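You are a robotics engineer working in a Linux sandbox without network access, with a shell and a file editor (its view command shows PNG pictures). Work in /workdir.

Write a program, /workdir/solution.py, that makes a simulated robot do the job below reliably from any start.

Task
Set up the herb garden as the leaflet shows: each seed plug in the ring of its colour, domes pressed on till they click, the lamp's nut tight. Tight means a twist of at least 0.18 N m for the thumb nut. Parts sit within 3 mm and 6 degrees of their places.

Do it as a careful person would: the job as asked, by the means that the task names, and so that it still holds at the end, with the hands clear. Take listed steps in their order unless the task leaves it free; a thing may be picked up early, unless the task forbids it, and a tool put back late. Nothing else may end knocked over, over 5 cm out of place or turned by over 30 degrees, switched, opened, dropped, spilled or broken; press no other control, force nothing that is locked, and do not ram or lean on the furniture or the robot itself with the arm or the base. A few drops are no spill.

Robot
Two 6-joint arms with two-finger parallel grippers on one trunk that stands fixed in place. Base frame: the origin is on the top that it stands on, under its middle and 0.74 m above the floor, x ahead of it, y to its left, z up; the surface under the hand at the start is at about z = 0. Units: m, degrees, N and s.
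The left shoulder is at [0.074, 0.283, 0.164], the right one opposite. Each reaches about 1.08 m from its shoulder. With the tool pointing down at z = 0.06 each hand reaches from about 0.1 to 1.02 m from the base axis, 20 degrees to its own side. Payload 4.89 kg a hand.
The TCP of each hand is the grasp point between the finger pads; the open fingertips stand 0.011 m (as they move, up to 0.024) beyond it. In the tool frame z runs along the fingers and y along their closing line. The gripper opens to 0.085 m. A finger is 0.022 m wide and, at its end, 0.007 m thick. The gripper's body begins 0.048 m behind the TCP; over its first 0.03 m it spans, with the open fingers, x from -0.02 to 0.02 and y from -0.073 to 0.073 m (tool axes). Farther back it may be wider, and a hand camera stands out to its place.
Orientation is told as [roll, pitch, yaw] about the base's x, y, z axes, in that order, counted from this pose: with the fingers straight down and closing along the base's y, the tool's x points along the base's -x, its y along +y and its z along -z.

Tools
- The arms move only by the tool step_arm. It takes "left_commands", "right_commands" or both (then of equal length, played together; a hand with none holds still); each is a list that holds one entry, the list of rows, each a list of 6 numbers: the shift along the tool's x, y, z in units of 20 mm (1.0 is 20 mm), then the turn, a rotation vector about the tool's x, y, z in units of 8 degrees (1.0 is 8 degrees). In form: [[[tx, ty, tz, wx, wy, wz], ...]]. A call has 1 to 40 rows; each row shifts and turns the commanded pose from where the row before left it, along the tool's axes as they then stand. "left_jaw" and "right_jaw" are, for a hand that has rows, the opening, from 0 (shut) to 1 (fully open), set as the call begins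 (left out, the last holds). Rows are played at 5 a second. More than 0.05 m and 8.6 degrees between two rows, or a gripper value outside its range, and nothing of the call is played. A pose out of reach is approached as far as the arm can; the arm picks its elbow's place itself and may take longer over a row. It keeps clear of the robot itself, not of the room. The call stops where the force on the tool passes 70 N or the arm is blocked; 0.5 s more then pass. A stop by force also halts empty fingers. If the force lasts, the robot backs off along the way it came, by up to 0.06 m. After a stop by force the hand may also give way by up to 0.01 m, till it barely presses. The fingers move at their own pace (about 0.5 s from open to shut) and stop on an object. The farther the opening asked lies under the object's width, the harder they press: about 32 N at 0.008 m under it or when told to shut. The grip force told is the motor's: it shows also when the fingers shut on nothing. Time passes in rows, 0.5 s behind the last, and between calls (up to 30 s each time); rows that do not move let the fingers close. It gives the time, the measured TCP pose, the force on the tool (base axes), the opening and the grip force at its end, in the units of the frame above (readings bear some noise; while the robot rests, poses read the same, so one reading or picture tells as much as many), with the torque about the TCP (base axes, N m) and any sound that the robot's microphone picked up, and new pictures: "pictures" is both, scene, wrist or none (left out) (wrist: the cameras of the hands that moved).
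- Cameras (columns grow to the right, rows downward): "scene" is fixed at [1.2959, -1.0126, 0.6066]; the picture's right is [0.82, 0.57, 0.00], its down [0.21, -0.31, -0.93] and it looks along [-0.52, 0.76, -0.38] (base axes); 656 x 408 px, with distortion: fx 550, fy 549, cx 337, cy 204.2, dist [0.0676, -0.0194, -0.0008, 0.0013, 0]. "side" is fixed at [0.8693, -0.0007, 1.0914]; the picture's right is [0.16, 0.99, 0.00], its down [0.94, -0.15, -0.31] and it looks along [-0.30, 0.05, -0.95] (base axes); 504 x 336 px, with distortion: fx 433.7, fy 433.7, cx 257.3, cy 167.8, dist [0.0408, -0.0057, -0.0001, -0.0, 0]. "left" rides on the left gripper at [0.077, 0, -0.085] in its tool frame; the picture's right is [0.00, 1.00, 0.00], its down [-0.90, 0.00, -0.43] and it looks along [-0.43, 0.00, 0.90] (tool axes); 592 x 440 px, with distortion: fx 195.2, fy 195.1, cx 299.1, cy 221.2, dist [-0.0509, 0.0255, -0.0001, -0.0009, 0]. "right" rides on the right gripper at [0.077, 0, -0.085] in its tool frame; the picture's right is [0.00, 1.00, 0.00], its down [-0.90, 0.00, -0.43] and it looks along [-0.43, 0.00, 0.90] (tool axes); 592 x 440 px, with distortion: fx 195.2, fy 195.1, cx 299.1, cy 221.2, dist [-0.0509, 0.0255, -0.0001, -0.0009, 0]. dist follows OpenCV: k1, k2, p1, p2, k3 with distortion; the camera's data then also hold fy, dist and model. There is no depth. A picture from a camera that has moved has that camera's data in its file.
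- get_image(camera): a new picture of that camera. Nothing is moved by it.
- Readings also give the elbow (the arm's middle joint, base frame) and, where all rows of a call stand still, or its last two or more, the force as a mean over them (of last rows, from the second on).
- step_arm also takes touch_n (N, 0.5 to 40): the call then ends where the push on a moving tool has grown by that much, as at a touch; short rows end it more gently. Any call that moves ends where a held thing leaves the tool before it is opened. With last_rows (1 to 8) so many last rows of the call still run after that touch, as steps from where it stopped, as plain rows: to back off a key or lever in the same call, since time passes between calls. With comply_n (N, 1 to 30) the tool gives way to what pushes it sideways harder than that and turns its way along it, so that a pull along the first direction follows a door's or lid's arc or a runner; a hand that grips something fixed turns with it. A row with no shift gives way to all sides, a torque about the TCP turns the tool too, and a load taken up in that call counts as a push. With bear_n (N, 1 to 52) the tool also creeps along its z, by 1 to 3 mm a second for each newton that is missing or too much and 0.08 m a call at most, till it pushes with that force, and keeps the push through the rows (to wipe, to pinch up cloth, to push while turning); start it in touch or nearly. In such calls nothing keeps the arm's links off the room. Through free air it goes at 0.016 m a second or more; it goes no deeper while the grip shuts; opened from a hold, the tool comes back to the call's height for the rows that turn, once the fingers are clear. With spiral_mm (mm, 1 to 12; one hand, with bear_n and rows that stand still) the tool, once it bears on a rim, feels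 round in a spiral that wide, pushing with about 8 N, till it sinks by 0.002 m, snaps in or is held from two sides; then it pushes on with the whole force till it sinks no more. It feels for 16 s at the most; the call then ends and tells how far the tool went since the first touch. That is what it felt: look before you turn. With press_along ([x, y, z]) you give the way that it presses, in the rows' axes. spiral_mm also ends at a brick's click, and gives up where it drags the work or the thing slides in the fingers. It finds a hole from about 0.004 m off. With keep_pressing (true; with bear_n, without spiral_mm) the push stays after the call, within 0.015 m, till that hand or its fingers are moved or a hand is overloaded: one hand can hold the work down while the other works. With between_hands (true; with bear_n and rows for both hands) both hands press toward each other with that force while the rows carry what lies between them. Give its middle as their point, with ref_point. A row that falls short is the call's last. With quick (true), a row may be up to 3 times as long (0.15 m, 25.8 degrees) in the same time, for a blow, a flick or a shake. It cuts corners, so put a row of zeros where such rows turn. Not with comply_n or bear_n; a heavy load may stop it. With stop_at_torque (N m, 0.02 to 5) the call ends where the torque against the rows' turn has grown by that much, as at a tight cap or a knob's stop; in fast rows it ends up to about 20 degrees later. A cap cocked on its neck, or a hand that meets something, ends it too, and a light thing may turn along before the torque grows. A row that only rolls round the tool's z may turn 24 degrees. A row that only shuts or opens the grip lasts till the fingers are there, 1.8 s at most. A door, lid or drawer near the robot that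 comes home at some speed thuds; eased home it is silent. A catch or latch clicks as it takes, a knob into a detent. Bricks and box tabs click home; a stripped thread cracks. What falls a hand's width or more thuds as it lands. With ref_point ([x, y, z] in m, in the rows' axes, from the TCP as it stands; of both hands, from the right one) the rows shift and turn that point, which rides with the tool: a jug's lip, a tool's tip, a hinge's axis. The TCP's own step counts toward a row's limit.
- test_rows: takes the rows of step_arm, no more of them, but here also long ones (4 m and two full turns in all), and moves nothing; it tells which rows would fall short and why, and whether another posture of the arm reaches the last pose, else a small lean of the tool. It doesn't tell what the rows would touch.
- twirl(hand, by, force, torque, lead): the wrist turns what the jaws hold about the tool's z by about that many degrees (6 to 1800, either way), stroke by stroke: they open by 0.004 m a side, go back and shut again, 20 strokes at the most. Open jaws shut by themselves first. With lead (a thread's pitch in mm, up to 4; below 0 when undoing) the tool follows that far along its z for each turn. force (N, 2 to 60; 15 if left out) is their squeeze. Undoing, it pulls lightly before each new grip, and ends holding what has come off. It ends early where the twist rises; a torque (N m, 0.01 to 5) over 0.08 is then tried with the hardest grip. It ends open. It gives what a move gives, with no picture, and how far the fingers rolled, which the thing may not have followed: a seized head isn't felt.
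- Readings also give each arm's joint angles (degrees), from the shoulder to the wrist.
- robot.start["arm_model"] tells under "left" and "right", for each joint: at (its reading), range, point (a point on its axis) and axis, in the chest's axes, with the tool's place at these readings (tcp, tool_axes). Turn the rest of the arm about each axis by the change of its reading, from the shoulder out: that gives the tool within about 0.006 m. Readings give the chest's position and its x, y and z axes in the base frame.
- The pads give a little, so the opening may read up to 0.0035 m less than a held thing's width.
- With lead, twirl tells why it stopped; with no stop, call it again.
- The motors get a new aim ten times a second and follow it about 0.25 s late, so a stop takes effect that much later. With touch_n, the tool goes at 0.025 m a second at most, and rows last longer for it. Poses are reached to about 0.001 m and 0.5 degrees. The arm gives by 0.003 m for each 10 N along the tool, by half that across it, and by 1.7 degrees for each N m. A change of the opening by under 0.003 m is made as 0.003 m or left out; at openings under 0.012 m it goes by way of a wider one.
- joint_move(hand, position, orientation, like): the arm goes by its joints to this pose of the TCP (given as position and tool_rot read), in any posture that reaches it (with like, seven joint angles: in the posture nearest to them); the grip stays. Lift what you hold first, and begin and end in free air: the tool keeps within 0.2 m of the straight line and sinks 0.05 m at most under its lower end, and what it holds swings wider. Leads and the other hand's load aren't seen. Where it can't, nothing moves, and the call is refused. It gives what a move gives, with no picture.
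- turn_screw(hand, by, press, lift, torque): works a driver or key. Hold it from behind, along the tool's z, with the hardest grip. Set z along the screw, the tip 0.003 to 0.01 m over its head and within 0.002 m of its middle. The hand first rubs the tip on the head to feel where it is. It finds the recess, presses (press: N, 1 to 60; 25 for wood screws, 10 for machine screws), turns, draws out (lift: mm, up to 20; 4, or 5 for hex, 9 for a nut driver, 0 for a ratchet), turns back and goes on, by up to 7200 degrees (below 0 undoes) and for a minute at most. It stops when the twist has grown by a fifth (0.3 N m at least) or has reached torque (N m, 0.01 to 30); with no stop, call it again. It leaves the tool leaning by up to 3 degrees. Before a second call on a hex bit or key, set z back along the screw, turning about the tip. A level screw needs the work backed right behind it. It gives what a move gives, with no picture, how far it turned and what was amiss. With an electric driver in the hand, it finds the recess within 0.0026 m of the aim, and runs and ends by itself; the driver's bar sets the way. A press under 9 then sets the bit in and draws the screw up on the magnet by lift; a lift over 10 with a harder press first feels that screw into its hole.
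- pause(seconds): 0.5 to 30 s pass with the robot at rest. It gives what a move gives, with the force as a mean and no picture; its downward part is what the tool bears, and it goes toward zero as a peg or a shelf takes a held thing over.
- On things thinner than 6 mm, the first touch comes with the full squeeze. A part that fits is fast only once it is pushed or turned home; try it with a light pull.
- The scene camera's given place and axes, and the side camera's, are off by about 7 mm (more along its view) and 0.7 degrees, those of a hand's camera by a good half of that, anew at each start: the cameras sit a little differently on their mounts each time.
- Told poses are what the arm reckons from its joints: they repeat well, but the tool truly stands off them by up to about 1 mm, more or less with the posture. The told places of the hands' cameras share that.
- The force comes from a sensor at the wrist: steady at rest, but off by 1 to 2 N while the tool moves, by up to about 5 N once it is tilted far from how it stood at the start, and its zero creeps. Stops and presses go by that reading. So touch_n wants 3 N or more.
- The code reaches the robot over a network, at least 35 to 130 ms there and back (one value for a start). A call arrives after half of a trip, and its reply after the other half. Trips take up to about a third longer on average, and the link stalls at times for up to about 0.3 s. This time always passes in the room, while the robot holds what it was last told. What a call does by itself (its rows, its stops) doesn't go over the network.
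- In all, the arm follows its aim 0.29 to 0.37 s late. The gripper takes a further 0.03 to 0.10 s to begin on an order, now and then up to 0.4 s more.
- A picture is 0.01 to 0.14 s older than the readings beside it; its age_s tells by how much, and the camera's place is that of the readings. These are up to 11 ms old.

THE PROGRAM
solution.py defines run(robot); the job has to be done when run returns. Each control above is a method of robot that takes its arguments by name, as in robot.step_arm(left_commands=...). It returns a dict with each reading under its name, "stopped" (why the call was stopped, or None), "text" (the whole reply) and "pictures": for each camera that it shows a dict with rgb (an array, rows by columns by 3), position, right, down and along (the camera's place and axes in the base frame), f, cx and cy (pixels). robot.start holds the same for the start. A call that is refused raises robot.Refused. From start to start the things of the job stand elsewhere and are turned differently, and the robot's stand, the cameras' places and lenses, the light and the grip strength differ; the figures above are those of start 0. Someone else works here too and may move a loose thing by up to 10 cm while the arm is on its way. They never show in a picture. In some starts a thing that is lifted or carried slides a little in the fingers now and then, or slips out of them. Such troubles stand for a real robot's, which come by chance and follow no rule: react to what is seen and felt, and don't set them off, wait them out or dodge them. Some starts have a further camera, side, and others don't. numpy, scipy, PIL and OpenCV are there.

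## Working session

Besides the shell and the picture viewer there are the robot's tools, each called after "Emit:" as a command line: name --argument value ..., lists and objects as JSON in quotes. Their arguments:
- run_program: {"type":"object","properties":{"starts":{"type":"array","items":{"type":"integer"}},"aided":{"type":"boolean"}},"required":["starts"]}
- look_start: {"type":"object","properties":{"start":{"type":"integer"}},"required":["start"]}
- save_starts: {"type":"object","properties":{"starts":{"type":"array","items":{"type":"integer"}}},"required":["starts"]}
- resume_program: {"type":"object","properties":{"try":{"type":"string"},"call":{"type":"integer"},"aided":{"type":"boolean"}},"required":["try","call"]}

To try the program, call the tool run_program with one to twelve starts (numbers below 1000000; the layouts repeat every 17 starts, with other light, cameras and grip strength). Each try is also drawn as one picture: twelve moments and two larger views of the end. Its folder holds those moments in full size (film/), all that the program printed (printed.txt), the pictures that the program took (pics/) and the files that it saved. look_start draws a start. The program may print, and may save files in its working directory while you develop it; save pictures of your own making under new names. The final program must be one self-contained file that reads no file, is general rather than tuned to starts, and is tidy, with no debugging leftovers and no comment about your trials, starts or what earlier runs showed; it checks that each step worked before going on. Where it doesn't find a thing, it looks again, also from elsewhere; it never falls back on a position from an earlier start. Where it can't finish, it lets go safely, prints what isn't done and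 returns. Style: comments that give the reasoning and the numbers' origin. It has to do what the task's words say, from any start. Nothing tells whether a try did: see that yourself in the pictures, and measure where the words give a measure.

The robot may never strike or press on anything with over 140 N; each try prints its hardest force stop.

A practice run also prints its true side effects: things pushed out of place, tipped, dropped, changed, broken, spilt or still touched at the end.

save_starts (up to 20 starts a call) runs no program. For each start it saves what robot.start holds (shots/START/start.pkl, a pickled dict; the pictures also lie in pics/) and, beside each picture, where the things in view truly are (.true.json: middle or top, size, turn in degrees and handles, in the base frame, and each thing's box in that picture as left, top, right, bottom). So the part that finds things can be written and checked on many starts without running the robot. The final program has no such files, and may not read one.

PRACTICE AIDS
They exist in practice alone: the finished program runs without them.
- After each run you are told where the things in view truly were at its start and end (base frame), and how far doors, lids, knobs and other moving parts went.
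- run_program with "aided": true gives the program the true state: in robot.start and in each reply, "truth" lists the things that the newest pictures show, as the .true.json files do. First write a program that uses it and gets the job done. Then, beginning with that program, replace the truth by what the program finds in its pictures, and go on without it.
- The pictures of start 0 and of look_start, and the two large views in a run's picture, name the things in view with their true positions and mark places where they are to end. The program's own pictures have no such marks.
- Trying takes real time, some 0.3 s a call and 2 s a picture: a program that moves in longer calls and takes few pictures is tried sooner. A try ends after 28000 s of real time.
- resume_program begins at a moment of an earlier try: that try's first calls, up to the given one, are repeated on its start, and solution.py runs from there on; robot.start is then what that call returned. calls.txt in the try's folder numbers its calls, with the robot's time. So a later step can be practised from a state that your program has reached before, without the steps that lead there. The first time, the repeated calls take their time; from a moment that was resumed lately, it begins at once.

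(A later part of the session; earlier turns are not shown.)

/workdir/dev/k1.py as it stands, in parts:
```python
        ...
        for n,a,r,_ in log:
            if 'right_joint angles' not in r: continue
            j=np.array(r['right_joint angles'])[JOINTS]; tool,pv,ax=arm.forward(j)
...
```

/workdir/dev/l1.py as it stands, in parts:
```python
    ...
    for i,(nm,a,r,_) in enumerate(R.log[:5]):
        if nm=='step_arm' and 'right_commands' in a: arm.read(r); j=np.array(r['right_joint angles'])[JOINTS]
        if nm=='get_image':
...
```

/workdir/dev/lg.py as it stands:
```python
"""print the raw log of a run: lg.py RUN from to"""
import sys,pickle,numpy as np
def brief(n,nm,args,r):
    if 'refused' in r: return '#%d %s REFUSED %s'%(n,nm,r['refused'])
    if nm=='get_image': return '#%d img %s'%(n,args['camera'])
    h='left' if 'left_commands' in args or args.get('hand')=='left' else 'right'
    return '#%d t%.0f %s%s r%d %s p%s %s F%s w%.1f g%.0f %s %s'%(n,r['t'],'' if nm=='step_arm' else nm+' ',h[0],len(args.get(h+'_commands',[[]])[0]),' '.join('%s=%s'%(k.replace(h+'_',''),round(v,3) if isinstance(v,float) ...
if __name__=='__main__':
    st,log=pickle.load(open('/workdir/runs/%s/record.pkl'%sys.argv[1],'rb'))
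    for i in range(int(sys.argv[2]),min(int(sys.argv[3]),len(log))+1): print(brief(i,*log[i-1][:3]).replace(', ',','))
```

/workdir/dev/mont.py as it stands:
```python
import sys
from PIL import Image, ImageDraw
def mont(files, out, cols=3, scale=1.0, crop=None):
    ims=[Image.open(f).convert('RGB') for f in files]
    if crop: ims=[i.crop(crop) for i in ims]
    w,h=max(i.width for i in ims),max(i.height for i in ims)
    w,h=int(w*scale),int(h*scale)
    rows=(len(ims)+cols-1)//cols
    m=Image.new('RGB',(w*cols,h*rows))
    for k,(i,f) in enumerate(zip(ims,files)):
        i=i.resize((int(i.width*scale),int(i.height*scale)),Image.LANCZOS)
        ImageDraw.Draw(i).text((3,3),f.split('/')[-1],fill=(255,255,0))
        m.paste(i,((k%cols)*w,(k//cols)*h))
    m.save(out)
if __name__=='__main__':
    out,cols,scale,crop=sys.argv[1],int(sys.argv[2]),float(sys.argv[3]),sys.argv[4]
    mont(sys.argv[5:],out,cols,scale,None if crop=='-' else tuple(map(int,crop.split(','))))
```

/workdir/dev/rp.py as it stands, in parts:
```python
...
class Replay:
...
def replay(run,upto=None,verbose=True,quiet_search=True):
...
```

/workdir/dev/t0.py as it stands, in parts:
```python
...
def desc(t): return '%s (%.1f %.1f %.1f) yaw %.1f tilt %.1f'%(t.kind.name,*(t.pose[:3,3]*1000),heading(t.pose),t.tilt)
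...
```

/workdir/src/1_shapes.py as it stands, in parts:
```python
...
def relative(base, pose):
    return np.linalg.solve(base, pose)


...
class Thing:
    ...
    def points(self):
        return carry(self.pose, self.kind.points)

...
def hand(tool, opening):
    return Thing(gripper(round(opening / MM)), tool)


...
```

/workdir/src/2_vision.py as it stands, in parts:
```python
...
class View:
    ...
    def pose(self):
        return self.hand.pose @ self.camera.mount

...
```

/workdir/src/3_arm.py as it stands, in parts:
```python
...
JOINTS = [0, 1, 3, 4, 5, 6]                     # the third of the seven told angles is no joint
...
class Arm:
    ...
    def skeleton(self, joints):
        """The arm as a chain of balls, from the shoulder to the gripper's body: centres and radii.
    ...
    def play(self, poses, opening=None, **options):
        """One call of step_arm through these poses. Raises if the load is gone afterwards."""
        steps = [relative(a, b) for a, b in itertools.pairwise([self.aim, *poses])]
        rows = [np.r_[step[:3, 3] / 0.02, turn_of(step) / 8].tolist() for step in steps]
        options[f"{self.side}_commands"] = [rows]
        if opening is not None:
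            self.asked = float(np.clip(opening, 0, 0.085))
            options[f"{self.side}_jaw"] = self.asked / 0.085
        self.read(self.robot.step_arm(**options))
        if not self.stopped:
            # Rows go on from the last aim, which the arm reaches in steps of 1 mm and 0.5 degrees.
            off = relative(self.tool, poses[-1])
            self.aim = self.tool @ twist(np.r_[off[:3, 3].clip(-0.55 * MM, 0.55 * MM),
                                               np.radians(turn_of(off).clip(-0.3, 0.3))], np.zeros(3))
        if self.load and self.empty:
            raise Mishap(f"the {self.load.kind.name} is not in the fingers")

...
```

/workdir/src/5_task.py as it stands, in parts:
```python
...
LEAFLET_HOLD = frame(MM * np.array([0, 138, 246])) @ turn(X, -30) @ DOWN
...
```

```bash
cd /workdir/dev; python3 lg.py 012_start13 1 21; python3 rp.py 012_start13 2>&1 | head -50; python3 p5.py
```

```text
#1 t6 r r26  p[399.9,-179.6,419.9] [-0.3,-0.1,89.8] F[0.2,0.2,-0.3] w85.3 g0  
#2 img right
#3 t13 r r22  p[350.3,-299.9,379.6] [0.1,0.1,-0.1] F[0.4,0.3,0.6] w85.3 g0  
#4 t17 l r19  p[550.3,150.6,300.1] [0.0,-0.1,79.9] F[0.3,0.3,0.4] w85.3 g0  
#5 img left
#6 t22 l r10  p[699.9,150.0,299.9] [0.0,-0.1,79.9] F[0.4,0.3,0.2] w85.3 g0  
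#7 img left
#8 t26 l r15  p[400.4,150.3,299.8] [0.0,-0.1,79.9] F[0.5,0.3,0.1] w85.3 g0  
#9 img left
#10 t31 l r12  p[549.9,300.4,300.2] [0.0,-0.1,79.9] F[0.2,0.6,0.2] w85.3 g0  
#11 img left
#12 t34 l r10  p[700.2,299.9,299.8] [0.0,-0.1,79.9] F[0.0,0.7,0.4] w85.3 g0  
#13 img left
#14 t38 l r15  p[399.6,300.4,300.0] [0.0,-0.1,79.9] F[0.4,0.7,0.1] w85.3 g0  
#15 img left
#16 t41 l r8  p[549.6,350.5,300.3] [0.0,-0.1,79.9] F[0.1,0.3,-0.1] w85.3 g0  
#17 img left
#18 t45 l r10  p[699.4,350.4,299.9] [0.0,-0.1,79.9] F[0.2,0.4,0.2] w85.3 g0  
#19 img left
#20 t50 l r5  p[699.4,350.4,299.9] [0.0,-0.1,79.9] F[0.0,0.7,0.0] w85.3 g0  
#21 img left
Traceback (most recent call last):
  File "/workdir/dev/rp.py", line 59, in replay
    try: S.run(R)
         ~~~~~^^^
  File "/workdir/tmp/S.py", line 1520, in run
    gardener.park(arm)
    ~~~~~~~~~~~~~^^^^^
  File "/workdir/tmp/S.py", line 1097, in park
    arm.follow(self.room(arm).route(arm.parking, arm.opening))
               ~~~~~~~~~~~~~~~~~~~~^^^^^^^^^^^^^^^^^^^^^^^^^^
  File "/workdir/tmp/S.py", line 1040, in route
    raise Mishap(f"the {arm.side} arm finds no free way")
S.Mishap: the left arm finds no free way
    #1 t=6 step_ r rows 26 {} -> p [399.9, -179.6, 419.9] rot [-0.3, -0.1, 89.8] F [0.2, 0.2, -0.3] w 85.3 g 0  
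  search v2 ['leaflet (262.9 -22.0 2.7) yaw 91.6 tilt 1.0']
  fit[0] find_leaflet v[2] 0.54 leaflet (259.8 -18.9 0.0) yaw 91.4 tilt 0.0 moved [-3.1, 3.4, 0.0] err [18.8, -1.7, -1.0] true yaw 91 tilt 0
Looking again: the left arm finds no free way.
Looking again: the left arm finds no free way.
Looking again: the left arm finds no free way.
    #3 t=13 step_ r rows 22 {} -> p [350.3, -299.9, 379.6] rot [0.1, 0.1, -0.1] F [0.4, 0.3, 0.6] w 85.3 g 0  
    #4 t=17 step_ l rows 19 {} -> p [550.3, 150.6, 300.1] rot [0.0, -0.1, 79.9] F [0.3, 0.3, 0.4] w 85.3 g 0  
  search v5 ['tank (498.0 -60.1 -1.5) yaw -36.7 tilt 0.2', 'tank (498.1 -60.1 -1.4) yaw -36.7 tilt 0.2']
Looking again: the left arm finds no free way.
Looking again: the left arm finds no free way.
Looking again: the left arm finds no free way.
    #6 t=22 step_ l rows 10 {} -> p [699.9, 150.0, 299.9] rot [0.0, -0.1, 79.9] F [0.4, 0.3, 0.2] w 85.3 g 0  
Looking again: the left arm finds no free way.
    #8 t=26 step_ l rows 15 {} -> p [400.4, 150.3, 299.8] rot [0.0, -0.1, 79.9] F [0.5, 0.3, 0.1] w 85.3 g 0  
  search v9 ['tank (496.4 -61.0 2.0) yaw -36.2 tilt 0.1', 'tank (496.2 -60.7 1.9) yaw -36.3 tilt 0.4']
Looking again: the left arm finds no free way.
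Looking again: the left arm finds no free way.
    #10 t=31 step_ l rows 12 {} -> p [549.9, 300.4, 300.2] rot [0.0, -0.1, 79.9] F [0.2, 0.6, 0.2] w 85.3 g 0  
Looking again: the left arm finds no free way.
    #12 t=34 step_ l rows 10 {} -> p [700.2, 299.9, 299.8] rot [0.0, -0.1, 79.9] F [0.0, 0.7, 0.4] w 85.3 g 0  
Looking again: the left arm finds no free way.
    #14 t=38 step_ l rows 15 {} -> p [399.6, 300.4, 300.0] rot [0.0, -0.1, 79.9] F [0.4, 0.7, 0.1] w 85.3 g 0  
Looking again: the left arm finds no free way.
    #16 t=41 step_ l rows 8 {} -> p [549.6, 350.5, 300.3] rot [0.0, -0.1, 79.9] F [0.1, 0.3, -0.1] w 85.3 g 0  
Looking again: the right arm can't get there.
    #18 t=45 step_ l rows 10 {} -> p [699.4, 350.4, 299.9] rot [0.0, -0.1, 79.9] F [0.2, 0.4, 0.2] w 85.3 g 0  
Looking again: the left arm finds no free way.
Looking again: the left arm finds no free way.
Looking again: the right arm can't get there.
Looking again: the left arm finds no free way.
Looking again: the right arm can't get there.
    #20 t=50 step_ l rows 5 {} -> p [699.4, 350.4, 299.9] rot [0.0, -0.1, 79.9] F [0.0, 0.7, 0.0] w 85.3 g 0  
Looking again: the left arm finds no free way.
Looking again: the left arm finds no free way.
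Stopped: the tank was not found. Not done: deck, green basket, purple basket, orange basket, green plug, purple plug, orange plug, green dome, purple dome, orange dome, post, lamp, thumb nut.
0 now (0.322 -0.092 96) [6, 93, 74, 112] room 26 parts 41 | (0.322 -0.00) [40, 39, 73, 59] room 48 parts 60 | (0.344 -0.00) [53, 49, 90, 76] room 26 parts 38
1 now (0.314 0.024 98) [39, 22, 88, 18] room 61 parts 61 | (0.314 0.01) [17, 25, 67, 37] room 78 parts 81 | (0.343 0.01) [39, 42, 89, 61] room 49 parts 51
2 now (0.305 0.024 88) [18, 19, 92, 67] room 14 parts 21 | (0.305 0.02) [15, 20, 91, 61] room 16 parts 18 | (0.313 0.02) [19, 24, 97, 68] room 8 parts 11
3 now (0.317 -0.151 82) [-41, 151, 43, 130] room 31 parts 81 | (0.317 0.02) [23, 19, 95, 62] room 60 parts 83 | (0.346 0.02) [43, 39, 119, 86] room 31 parts 54
4 now (0.339 0.005 99) [54, 51, 108, 55] room 33 parts 33 | (0.339 0.01) [34, 38, 88, 68] room 50 parts 52 | (0.372 0.01) [60, 59, 115, 95] room 17 parts 19
5 now (0.305 -0.136 96) [-32, 131, 49, 120] room 32 parts 48 | (0.305 0.02) [15, 12, 70, 31] room 80 parts 80 | (0.327 0.01) [23, 31, 79, 48] room 58 parts 58
6 now (0.316 -0.010 89) [16, 45, 64, 73] room 54 parts 62 | (0.316 0.01) [26, 28, 75, 64] room 58 parts 61 | (0.320 0.01) [28, 30, 77, 67] room 54 parts 57
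7 now (0.304 -0.031 89) [-8, 56, 32, 44] room 57 parts 88 | (0.304 0.02) [17, 12, 61, 26] room 59 parts 92 | (0.308 0.02) [20, 14, 63, 29] room 55 parts 89
8 now (0.325 -0.009 81) [3, 53, 53, 70] room 35 parts 54 | (0.325 0.01) [25, 32, 69, 44] room 66 parts 87 | (0.358 0.01) [49, 53, 94, 70] room 33 parts 54
9 now (0.316 0.037 87) [47, 6, 90, 65] room 43 parts 60 | (0.316 -0.00) [35, 36, 72, 62] room 49 parts 57 | (0.327 -0.00) [43, 41, 80, 71] room 38 parts 46
10 now (0.295 -0.085 97) [-33, 88, 39, 60] room 59 parts 74 | (0.295 0.02) [11, 8, 58, 7] room 84 parts 111 | (0.320 0.01) [21, 28, 68, 26] room 59 parts 85
11 now (0.298 -0.056 101) [-10, 59, 69, 68] room 39 parts 60 | (0.298 0.02) [12, 12, 66, 34] room 74 parts 91 | (0.338 0.02) [39, 35, 94, 67] room 35 parts 51
12 now (0.256 -0.069 89) [-39, 48, 4, 72] room 71 parts 87 | (0.256 0.02) [-5, 3, 51, 15] room 72 parts 92 | (0.260 0.02) [-3, 4, 53, 17] room 69 parts 88
13 now (0.263 -0.019 91) [-27, 8, 29, 36] room 54 parts 75 | (0.263 0.02) [-3, -3, 55, 18] room 58 parts 83 | (0.267 0.02) [-1, 0, 58, 21] room 54 parts 79
14 now (0.288 -0.018 82) [-10, 39, 33, 58] room 52 parts 99 | (0.288 0.01) [16, 18, 54, 32] room 81 parts 101 | (0.318 -0.00) [36, 39, 70, 57] room 52 parts 72
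15 now (0.308 -0.104 97) [-8, 94, 82, 136] room 45 parts 60 | (0.308 -0.00) [29, 29, 75, 73] room 56 parts 79 | (0.334 -0.00) [46, 46, 96, 95] room 30 parts 53
16 now (0.313 -0.023 98) [19, 50, 76, 56] room 27 parts 57 | (0.313 0.02) [23, 19, 73, 45] room 48 parts 72 | (0.343 0.01) [38, 44, 89, 70] room 19 parts 44
```

View /workdir/runs/012_start13/film.png

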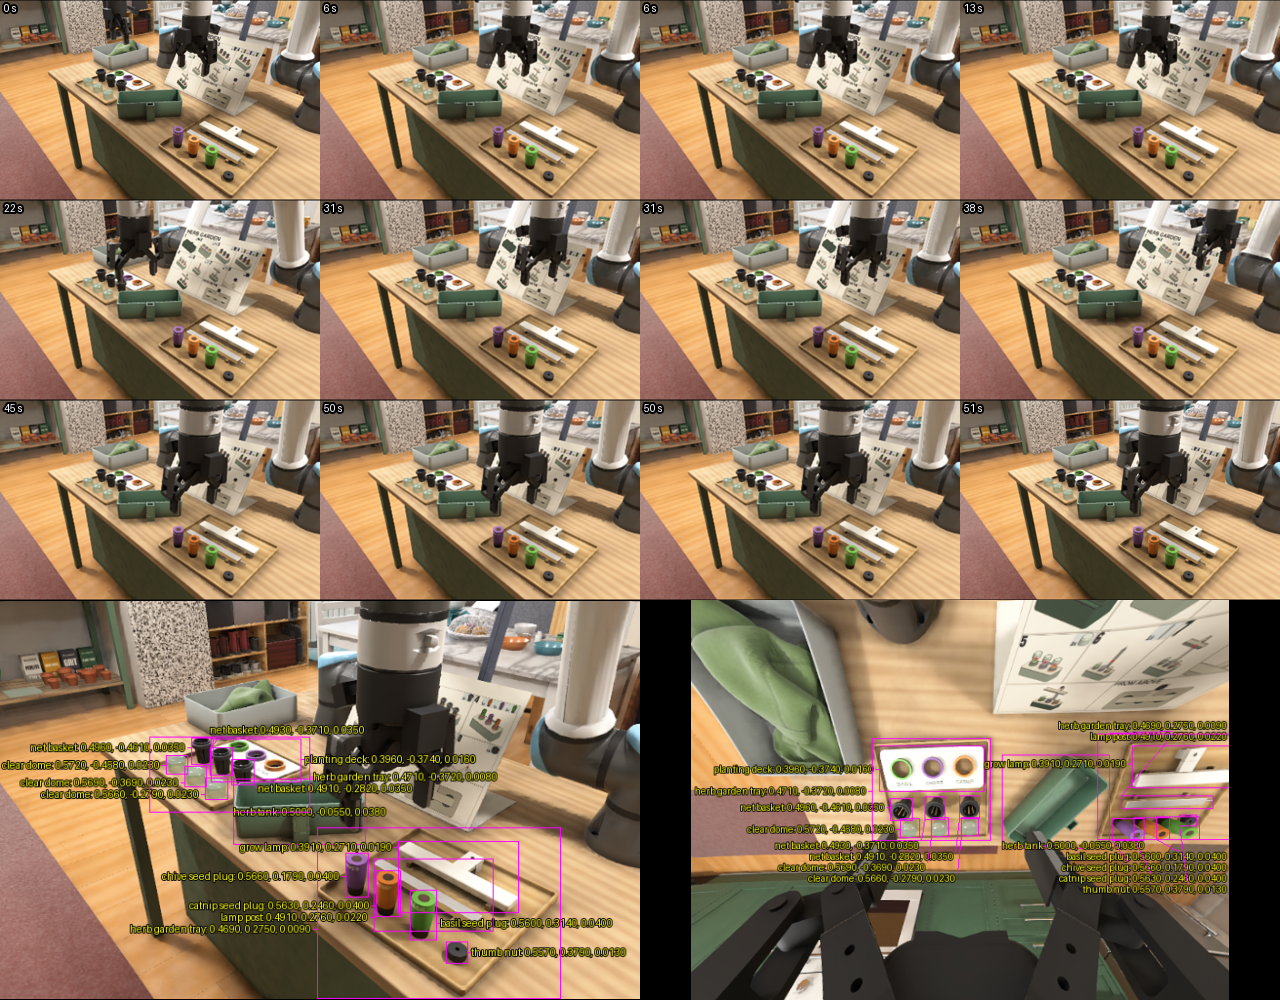

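```bash
cd /workdir/dev; cat t0.py; python3 lg.py 012_start3 1 200 | grep -v img | tail -12; ls ../runs/012_start3/film ../runs/012_start3/pics; tail -5 ../runs/012_start3/printed.txt
```

```text
import sys, json, time, pickle, numpy as np, cv2, glob, types
src=''.join(open(f).read() for f in sorted(glob.glob('/workdir/src/[0-9]_*.py')))
S=types.ModuleType('S'); sys.modules['S']=S; open('/workdir/tmp/S.py','w').write(src); exec(compile(src,'/workdir/tmp/S.py','exec'),S.__dict__)
from S import *
from meas import sheet
def loadpic(path):
    j=json.load(open(path+'.json')); j['rgb']=cv2.imread(path+'.png')[:,:,::-1].copy()
    for k in('position','right','down','along'): j[k]=np.array(j[k])
    return j
_st=pickle.load(open('/workdir/shots/0/start.pkl','rb'))
def _told(p): return frame(p['position'],Rotation.from_matrix(np.c_[p['right'],p['down'],p['along']]).as_matrix())
_M={h:relative(frame(_st[h+'_position'],np.diag([-1.,1,-1])),_told(_st['pictures'][h])) for h in('left','right')}
_a=np.radians(25.5)
NOM=frame((.077,0,-.085),np.c_[(0,1,0),(-np.cos(_a),0,-np.sin(_a)),(-np.sin(_a),0,np.cos(_a))])
def cam(m=(0,)*6):
    c=Camera.__new__(Camera); c.told=NOM; c.mount=NOM@twist(np.r_[np.array(m[:3])*1e-3,np.radians(m[3:])],np.zeros(3)); return c
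CAM0={'left':cam([4.4,2.1,-3.5,.05,0,-.24]),'right':cam([3.3,2.1,-7.7,-.09,-.6,-.24])}
def view0(path,w=0.085,camera=None):
    p=loadpic('/workdir/runs/'+path); h='left' if 'left' in path else 'right'
    v=View(p,camera or CAM0[h],_told(p)@np.linalg.inv(_M[h]),w); v.name=path; return v
def overlay(v,things,others=(),scale=2,crop=True,hand=False,text=''):
    P,pull,off,found=observe(things,v,others,2); col=found==1; u=v.project(P) if len(P) else np.empty((0,2)); H,W=v.lab.shape[:2]
    x0,y0,x1,y1=0,0,W,H
    if crop and len(u): x0,y0=np.maximum(u.min(0)-14,0).astype(int); x1,y1=np.minimum(u.max(0)+14,[W,H]).astype(int)
    im=cv2.resize(v.picture['rgb'][y0:y1,x0:x1],None,fx=scale,fy=scale,interpolation=cv2.INTER_CUBIC)
    if hand:
        gx,gy=np.meshgrid(np.arange(x0,x1,4.),np.arange(y0,y1,4.)); pj=v.picture
        K=np.array([[pj['f'],0,pj['cx']],[0,pj['fy'],pj['cy']],[0,0,1]]); x=cv2.undistortPoints(np.c_[gx.ravel(),gy.ravel()].reshape(-1,1,2),K,np.array(pj['dist'],float)).reshape(-1,2)
        d,_=v.first_hit(carry(v.pose,np.c_[x,np.ones(len(x))]),v.hand.solids(),1.5e-3)
        for a,b in zip(gx.ravel()[np.isfinite(d)],gy.ravel()[np.isfinite(d)]): im[int((b-y0)*scale),int((a-x0)*scale)]=(0,255,255)
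    for a,o,f,c in zip(u,off,found,col):
        k=((0,0,255) if c else (0,200,255)) if f and abs(o)<1 else (255,0,0)
        cv2.circle(im,(int(round((a[0]-x0+.5)*scale-.5)),int(round((a[1]-y0+.5)*scale-.5))),1,k,-1)
    if text: cv2.putText(im,text,(2,11),0,.4,(255,255,0))
    return im
def desc(t): return '%s (%.1f %.1f %.1f) yaw %.1f tilt %.1f'%(t.kind.name,*(t.pose[:3,3]*1000),heading(t.pose),t.tilt)
def mdesc(c): m=relative(NOM,c.mount); return np.round(np.r_[m[:3,3]*1000,turn_of(m)],2)
np.set_printoptions(suppress=True,linewidth=200)
#46 t134 r r18  p[399.7,-180.5,419.7] [-0.3,-0.1,89.8] F[-0.9,0.3,-0.3] w50.8 g0  
#48 t139 r r18 jaw=0.588 p[171.8,8.3,310.1] [-29.8,-0.3,89.7] F[-0.8,0.8,0.4] w50.4 g0  
#49 t143 r r16 touch_n=4 p[209.4,8.4,245.9] [-29.8,-0.3,89.7] F[-0.5,0.5,0.0] w50.4 g0  
#50 t145 r r4 jaw=0.0 p[209.4,8.3,245.6] [-29.8,-0.1,89.7] F[-1.2,0.9,0.1] w2.9 g32  
#51 t146 r r2  p[209.3,8.8,252.4] [-29.9,-0.1,89.7] F[-1.0,1.2,-2.5] w2.9 g32  
#52 t147 r r2  p[208.8,8.7,266.1] [-30.0,0.0,89.7] F[-1.3,0.7,-3.6] w2.9 g32  
#54 t151 r r13  p[185.3,-130.8,265.8] [-29.8,-0.1,83.2] F[-1.2,1.1,-3.2] w2.9 g32  
#55 t153 r r6  p[185.7,-130.3,246.4] [-29.9,-0.1,83.2] F[-0.3,1.2,-1.1] w2.9 g33  
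#56 t154 r r3 jaw=0.588 p[185.8,-130.3,245.3] [-29.9,-0.1,83.2] F[-0.5,1.3,0.4] w49.7 g0  
#57 t156 r r4  p[148.1,-126.6,310.8] [-29.9,-0.1,83.2] F[-0.6,0.9,-0.6] w49.7 g0  
#58 t160 r r17  p[400.2,-179.4,420.0] [0.1,-0.1,90.0] F[-0.7,0.0,-0.1] w49.7 g0  
#60 t165 r r22  p[350.7,-375.3,379.1] [0.2,-0.1,0.1] F[-0.3,0.0,0.5] w49.7 g0  ['the right upper arm leant on something,up to 6 N']
../runs/012_start3/film:
00_0s.png
01_11s.png
02_29s.png
03_39s.png
04_57s.png
05_72s.png
06_90s.png
07_107s.png
08_124s.png
09_134s.png
10_151s.png
11_165s.png

../runs/012_start3/pics:
000_left.json
000_left.png
000_right.json
000_right.png
000_scene.json
000_scene.png
000_side.json
000_side.png
003_right.json
003_right.png
007_right.json
007_right.png
010_right.json
010_right.png
012_right.json
012_right.png
015_right.json
015_right.png
017_right.json
017_right.png
022_left.json
022_left.png
024_left.json
024_left.png
027_left.json
027_left.png
029_left.json
029_left.png
034_right.json
034_right.png
037_right.json
037_right.png
039_right.json
039_right.png
043_left.json
043_left.png
046_left.json
046_left.png
055_right.json
055_right.png
063_right.json
063_right.png
070_right.json
070_right.png
078_right.json
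078_right.png
missing []
leaflet off by [-2. -1.  0.] [-0.   0.  -0.1]
leaflet off by [2. 1. 0.] [ 0.  -0.  -0.1]
   # 60 ['the right upper arm leant on something, up to 6 N']
calls 60 cpu 14 wall 213
```

```bash
cd /workdir; python3 dev/mont.py tmp/a.png 2 1.5 - runs/012_start3/pics/055_right.png runs/012_start3/pics/078_right.png runs/012_start3/film/11_165s.png runs/012_start3/pics/000_side.png
```

```text
(no output)
```

View /workdir/tmp/a.png

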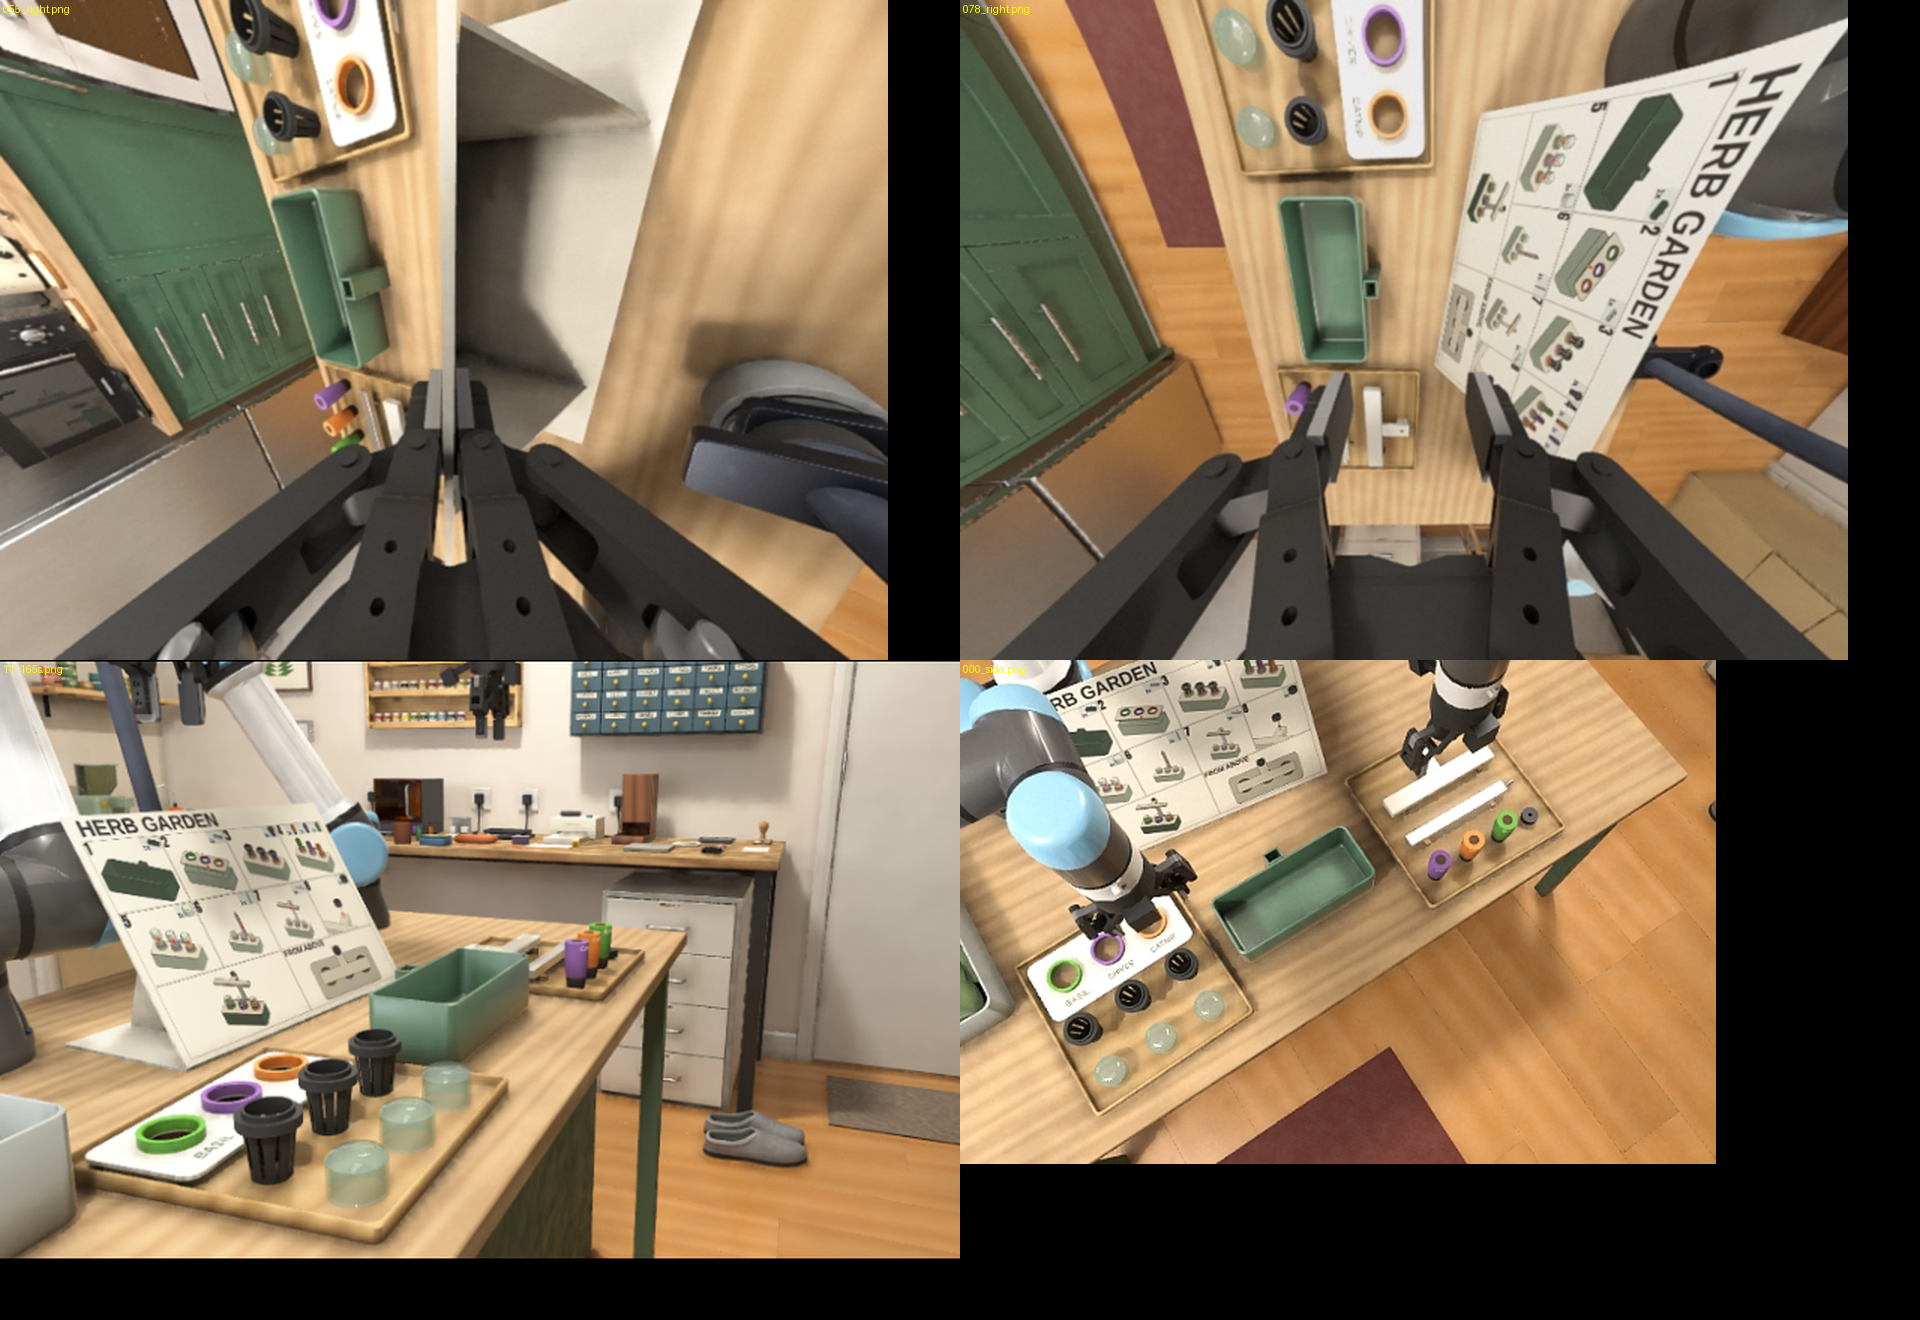

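```bash
cd /workdir/dev; cat > q1.py <<'E'
from rp import *
R=replay('012_start3',verbose=False)
g=R.g; L=g.fixed[0]; print(desc(L), [t for t in R.truth if 'leaflet' in t['name']])
a=g.right; print(a.pivots.round(3), a.axes.round(2))
for i,(nm,args,r,_) in enumerate(R.log):
    if nm=='step_arm' and 'right_commands' in args:
        j=np.array(r['right_joint angles'])[JOINTS]; c,rad=a.skeleton(j); d=cdist(c,L.points).min(1)-rad; k=d.argmin()
        print(i+1,np.round(r['right_position'],3),j[:3],'clear %.0f at ball %d'%(d.min()*1000,k),c[k].round(3),L.points[cdist(c[k:k+1],L.points).argmin()].round(3))
E
python3 q1.py
```

```text
missing []
leaflet off by [-2. -1.  0.] [-0.   0.  -0.1]
end of record
leaflet (347.0 8.3 0.0) yaw 89.9 tilt 0.0 [{'name': 'herb garden leaflet', 'centre': [0.236, -0.137, 0.133], 'size': [0.42, 0.193, 0.265], 'yaw': 84.0, 'tilt': 0, 'foot_top_z': [0.0, 0.265]}]
[[ 0.06  -0.42   0.164]
 [ 0.069 -0.282  0.164]
 [ 0.022 -0.411  0.587]
 [ 0.408 -0.435  0.526]
 [ 0.416 -0.308  0.526]
 [ 0.516 -0.314  0.426]] [[ 0.    0.    1.  ]
 [ 0.06  1.    0.  ]
 [ 0.06  1.    0.  ]
 [-0.06 -1.    0.  ]
 [-1.    0.06  0.  ]
 [-0.    0.   -1.  ]]
1 [ 0.4  -0.18  0.42] [ 16.6 -12.1  90. ] clear 149 at ball 1 [ 0.011 -0.256  0.164] [ 0.198 -0.202  0.264]
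4 [0.55 0.   0.3 ] [28.7 19.3 74.1] clear 129 at ball 13 [ 0.044 -0.271  0.328] [ 0.198 -0.202  0.264]
6 [ 0.525 -0.075  0.27 ] [23.3 10.6 89.6] clear 139 at ball 11 [ 0.028 -0.283  0.297] [ 0.198 -0.202  0.264]
8 [ 0.524 -0.161  0.13 ] [ 14.4  11.1 111.1] clear 118 at ball 11 [ 0.051 -0.28   0.297] [ 0.198 -0.202  0.264]
10 [ 0.525 -0.078  0.13 ] [ 22.9  16.9 103.5] clear 122 at ball 12 [ 0.048 -0.275  0.312] [ 0.198 -0.202  0.264]
12 [ 0.523 -0.171  0.27 ] [13.6  3.3 97.9] clear 133 at ball 10 [ 0.034 -0.284  0.28 ] [ 0.198 -0.202  0.264]
14 [ 0.35 -0.35  0.38] [-13.2 -30.3 106.8] clear 68 at ball 0 [ 0.103 -0.237  0.164] [ 0.212 -0.202  0.241]
24 [ 0.4   -0.179  0.42 ] [ 16.6 -11.9  89.7] clear 149 at ball 1 [ 0.011 -0.256  0.164] [ 0.198 -0.202  0.264]
26 [ 0.52 -0.34  0.24] [ -6.8  -4.1 109.8] clear 84 at ball 0 [ 0.082 -0.233  0.164] [ 0.212 -0.202  0.241]
28 [ 0.539 -0.4    0.24 ] [-13.9  -2.2 108. ] clear 66 at ball 0 [ 0.105 -0.237  0.164] [ 0.212 -0.202  0.241]
30 [ 0.35  -0.375  0.381] [-18.3 -31.  107.1] clear 55 at ball 0 [ 0.119 -0.241  0.164] [ 0.225 -0.202  0.217]
36 [ 0.148 -0.126  0.312] [ 70.2 -29.6 123.1] clear 157 at ball 72 [ 0.078 -0.117  0.436] [ 0.198 -0.122  0.264]
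37 [ 0.186 -0.131  0.246] [ 62.7 -28.7 133.4] clear 83 at ball 72 [ 0.116 -0.122  0.37 ] [ 0.198 -0.122  0.264]
38 [ 0.186 -0.131  0.247] [ 62.8 -28.6 133.3] clear 83 at ball 72 [ 0.115 -0.121  0.37 ] [ 0.198 -0.122  0.264]
39 [ 0.185 -0.131  0.251] [ 62.5 -29.  132.7] clear 87 at ball 72 [ 0.116 -0.122  0.376] [ 0.198 -0.122  0.264]
40 [ 0.186 -0.131  0.266] [ 62.6 -29.7 130.9] clear 99 at ball 72 [ 0.116 -0.122  0.39 ] [ 0.198 -0.122  0.264]
42 [0.208 0.01  0.266] [ 68.3  -7.8 117.1] clear 88 at ball 72 [0.137 0.011 0.39 ] [0.198 0.018 0.264]
43 [0.207 0.01  0.247] [ 68.5  -6.6 119.1] clear 71 at ball 72 [0.136 0.011 0.37 ] [0.198 0.018 0.264]
44 [0.208 0.01  0.246] [ 68.3  -6.8 119.5] clear 71 at ball 72 [0.137 0.01  0.37 ] [0.198 0.018 0.264]
45 [0.17  0.01  0.312] [ 73.3 -10.2 111.6] clear 146 at ball 72 [0.099 0.009 0.435] [0.198 0.018 0.264]
46 [ 0.4  -0.18  0.42] [ 16.4 -12.4  90.4] clear 148 at ball 1 [ 0.012 -0.256  0.164] [ 0.198 -0.202  0.264]
48 [0.172 0.008 0.31 ] [ 72.9 -10.3 111.9] clear 144 at ball 72 [0.101 0.008 0.433] [ 0.198 -0.002  0.264]
49 [0.209 0.008 0.246] [ 67.9  -7.  119.7] clear 69 at ball 72 [0.139 0.008 0.369] [ 0.198 -0.002  0.264]
50 [0.209 0.008 0.246] [ 67.9  -7.  119.6] clear 70 at ball 72 [0.139 0.008 0.37 ] [ 0.198 -0.002  0.264]
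51 [0.209 0.009 0.252] [ 68.   -7.2 118.8] clear 75 at ball 72 [0.139 0.009 0.376] [0.198 0.018 0.264]
52 [0.209 0.009 0.266] [ 68.1  -8.  117.4] clear 87 at ball 72 [0.138 0.009 0.389] [0.198 0.018 0.264]
54 [ 0.185 -0.131  0.266] [ 62.7 -29.6 131. ] clear 98 at ball 72 [ 0.115 -0.122  0.389] [ 0.198 -0.122  0.264]
55 [ 0.186 -0.13   0.246] [ 62.7 -28.7 133.5] clear 82 at ball 72 [ 0.116 -0.122  0.37 ] [ 0.198 -0.122  0.264]
56 [ 0.186 -0.13   0.245] [ 62.7 -28.7 133.7] clear 82 at ball 72 [ 0.115 -0.122  0.369] [ 0.198 -0.122  0.264]
57 [ 0.148 -0.127  0.311] [ 70.3 -29.9 123.5] clear 157 at ball 72 [ 0.077 -0.118  0.434] [ 0.198 -0.122  0.264]
58 [ 0.4   -0.179  0.42 ] [ 16.5 -12.   89.9] clear 149 at ball 1 [ 0.011 -0.256  0.164] [ 0.198 -0.202  0.264]
60 [ 0.351 -0.375  0.379] [-18.5 -31.1 107.3] clear 55 at ball 0 [ 0.12  -0.242  0.164] [ 0.225 -0.202  0.217]
```

```bash
cd /workdir/dev; cat > q1.py <<'E'
from rp import *
R=Replay('012_start3')
R2=replay('012_start3',verbose=False)
print(list(R2.views))
v=R2.views[41]; pj=v.picture
Lp=v.hand.pose@np.linalg.inv(LEAFLET_HOLD); C=relative(Lp,v.pose)
K=np.array([[pj['f'],0,pj['cx']],[0,pj['fy'],pj['cy']],[0,0,1]])
def ray(u):
    x=cv2.undistortPoints(np.array(u,float).reshape(-1,1,2)/1.5,K,np.array(pj['dist'],float)).ravel(); return C[:3,:3]@np.r_[x,1]
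e=C[:3,3]
for u in [(650,120),(587,386),(700,0),(585,440),(640,200)]:
    d=ray(u); print(u,((e+d*(0.003-e[2])/d[2])*1000).round())
for xg in (0.14,0.147):
  for u in [(465,22),(520,50),(600,95)]:
    d=ray(u); s=np.sign(d[0]); print(u,((e+d*(s*xg-e[0])/d[0])*1000).round())
E
python3 q1.py
```

```text
missing []
leaflet off by [-2. -1.  0.] [-0.   0.  -0.1]
end of record
[2, 5, 7, 9, 11, 13, 16, 18, 20, 22, 25, 27, 29, 32, 34, 41, 47, 53, 59]
(650, 120) [-127.  180.    3.]
(587, 386) [125. 181.   3.]
(700, 0) [-187.  190.    3.]
(585, 440) [204. 194.   3.]
(640, 200) [-70. 187.   3.]
(465, 22) [-140.  105.  174.]
(520, 50) [-140.  117.  137.]
(600, 95) [-140.  145.   36.]
(465, 22) [-147.   97.  158.]
(520, 50) [-147.  110.  117.]
(600, 95) [-147.  141.    5.]
```

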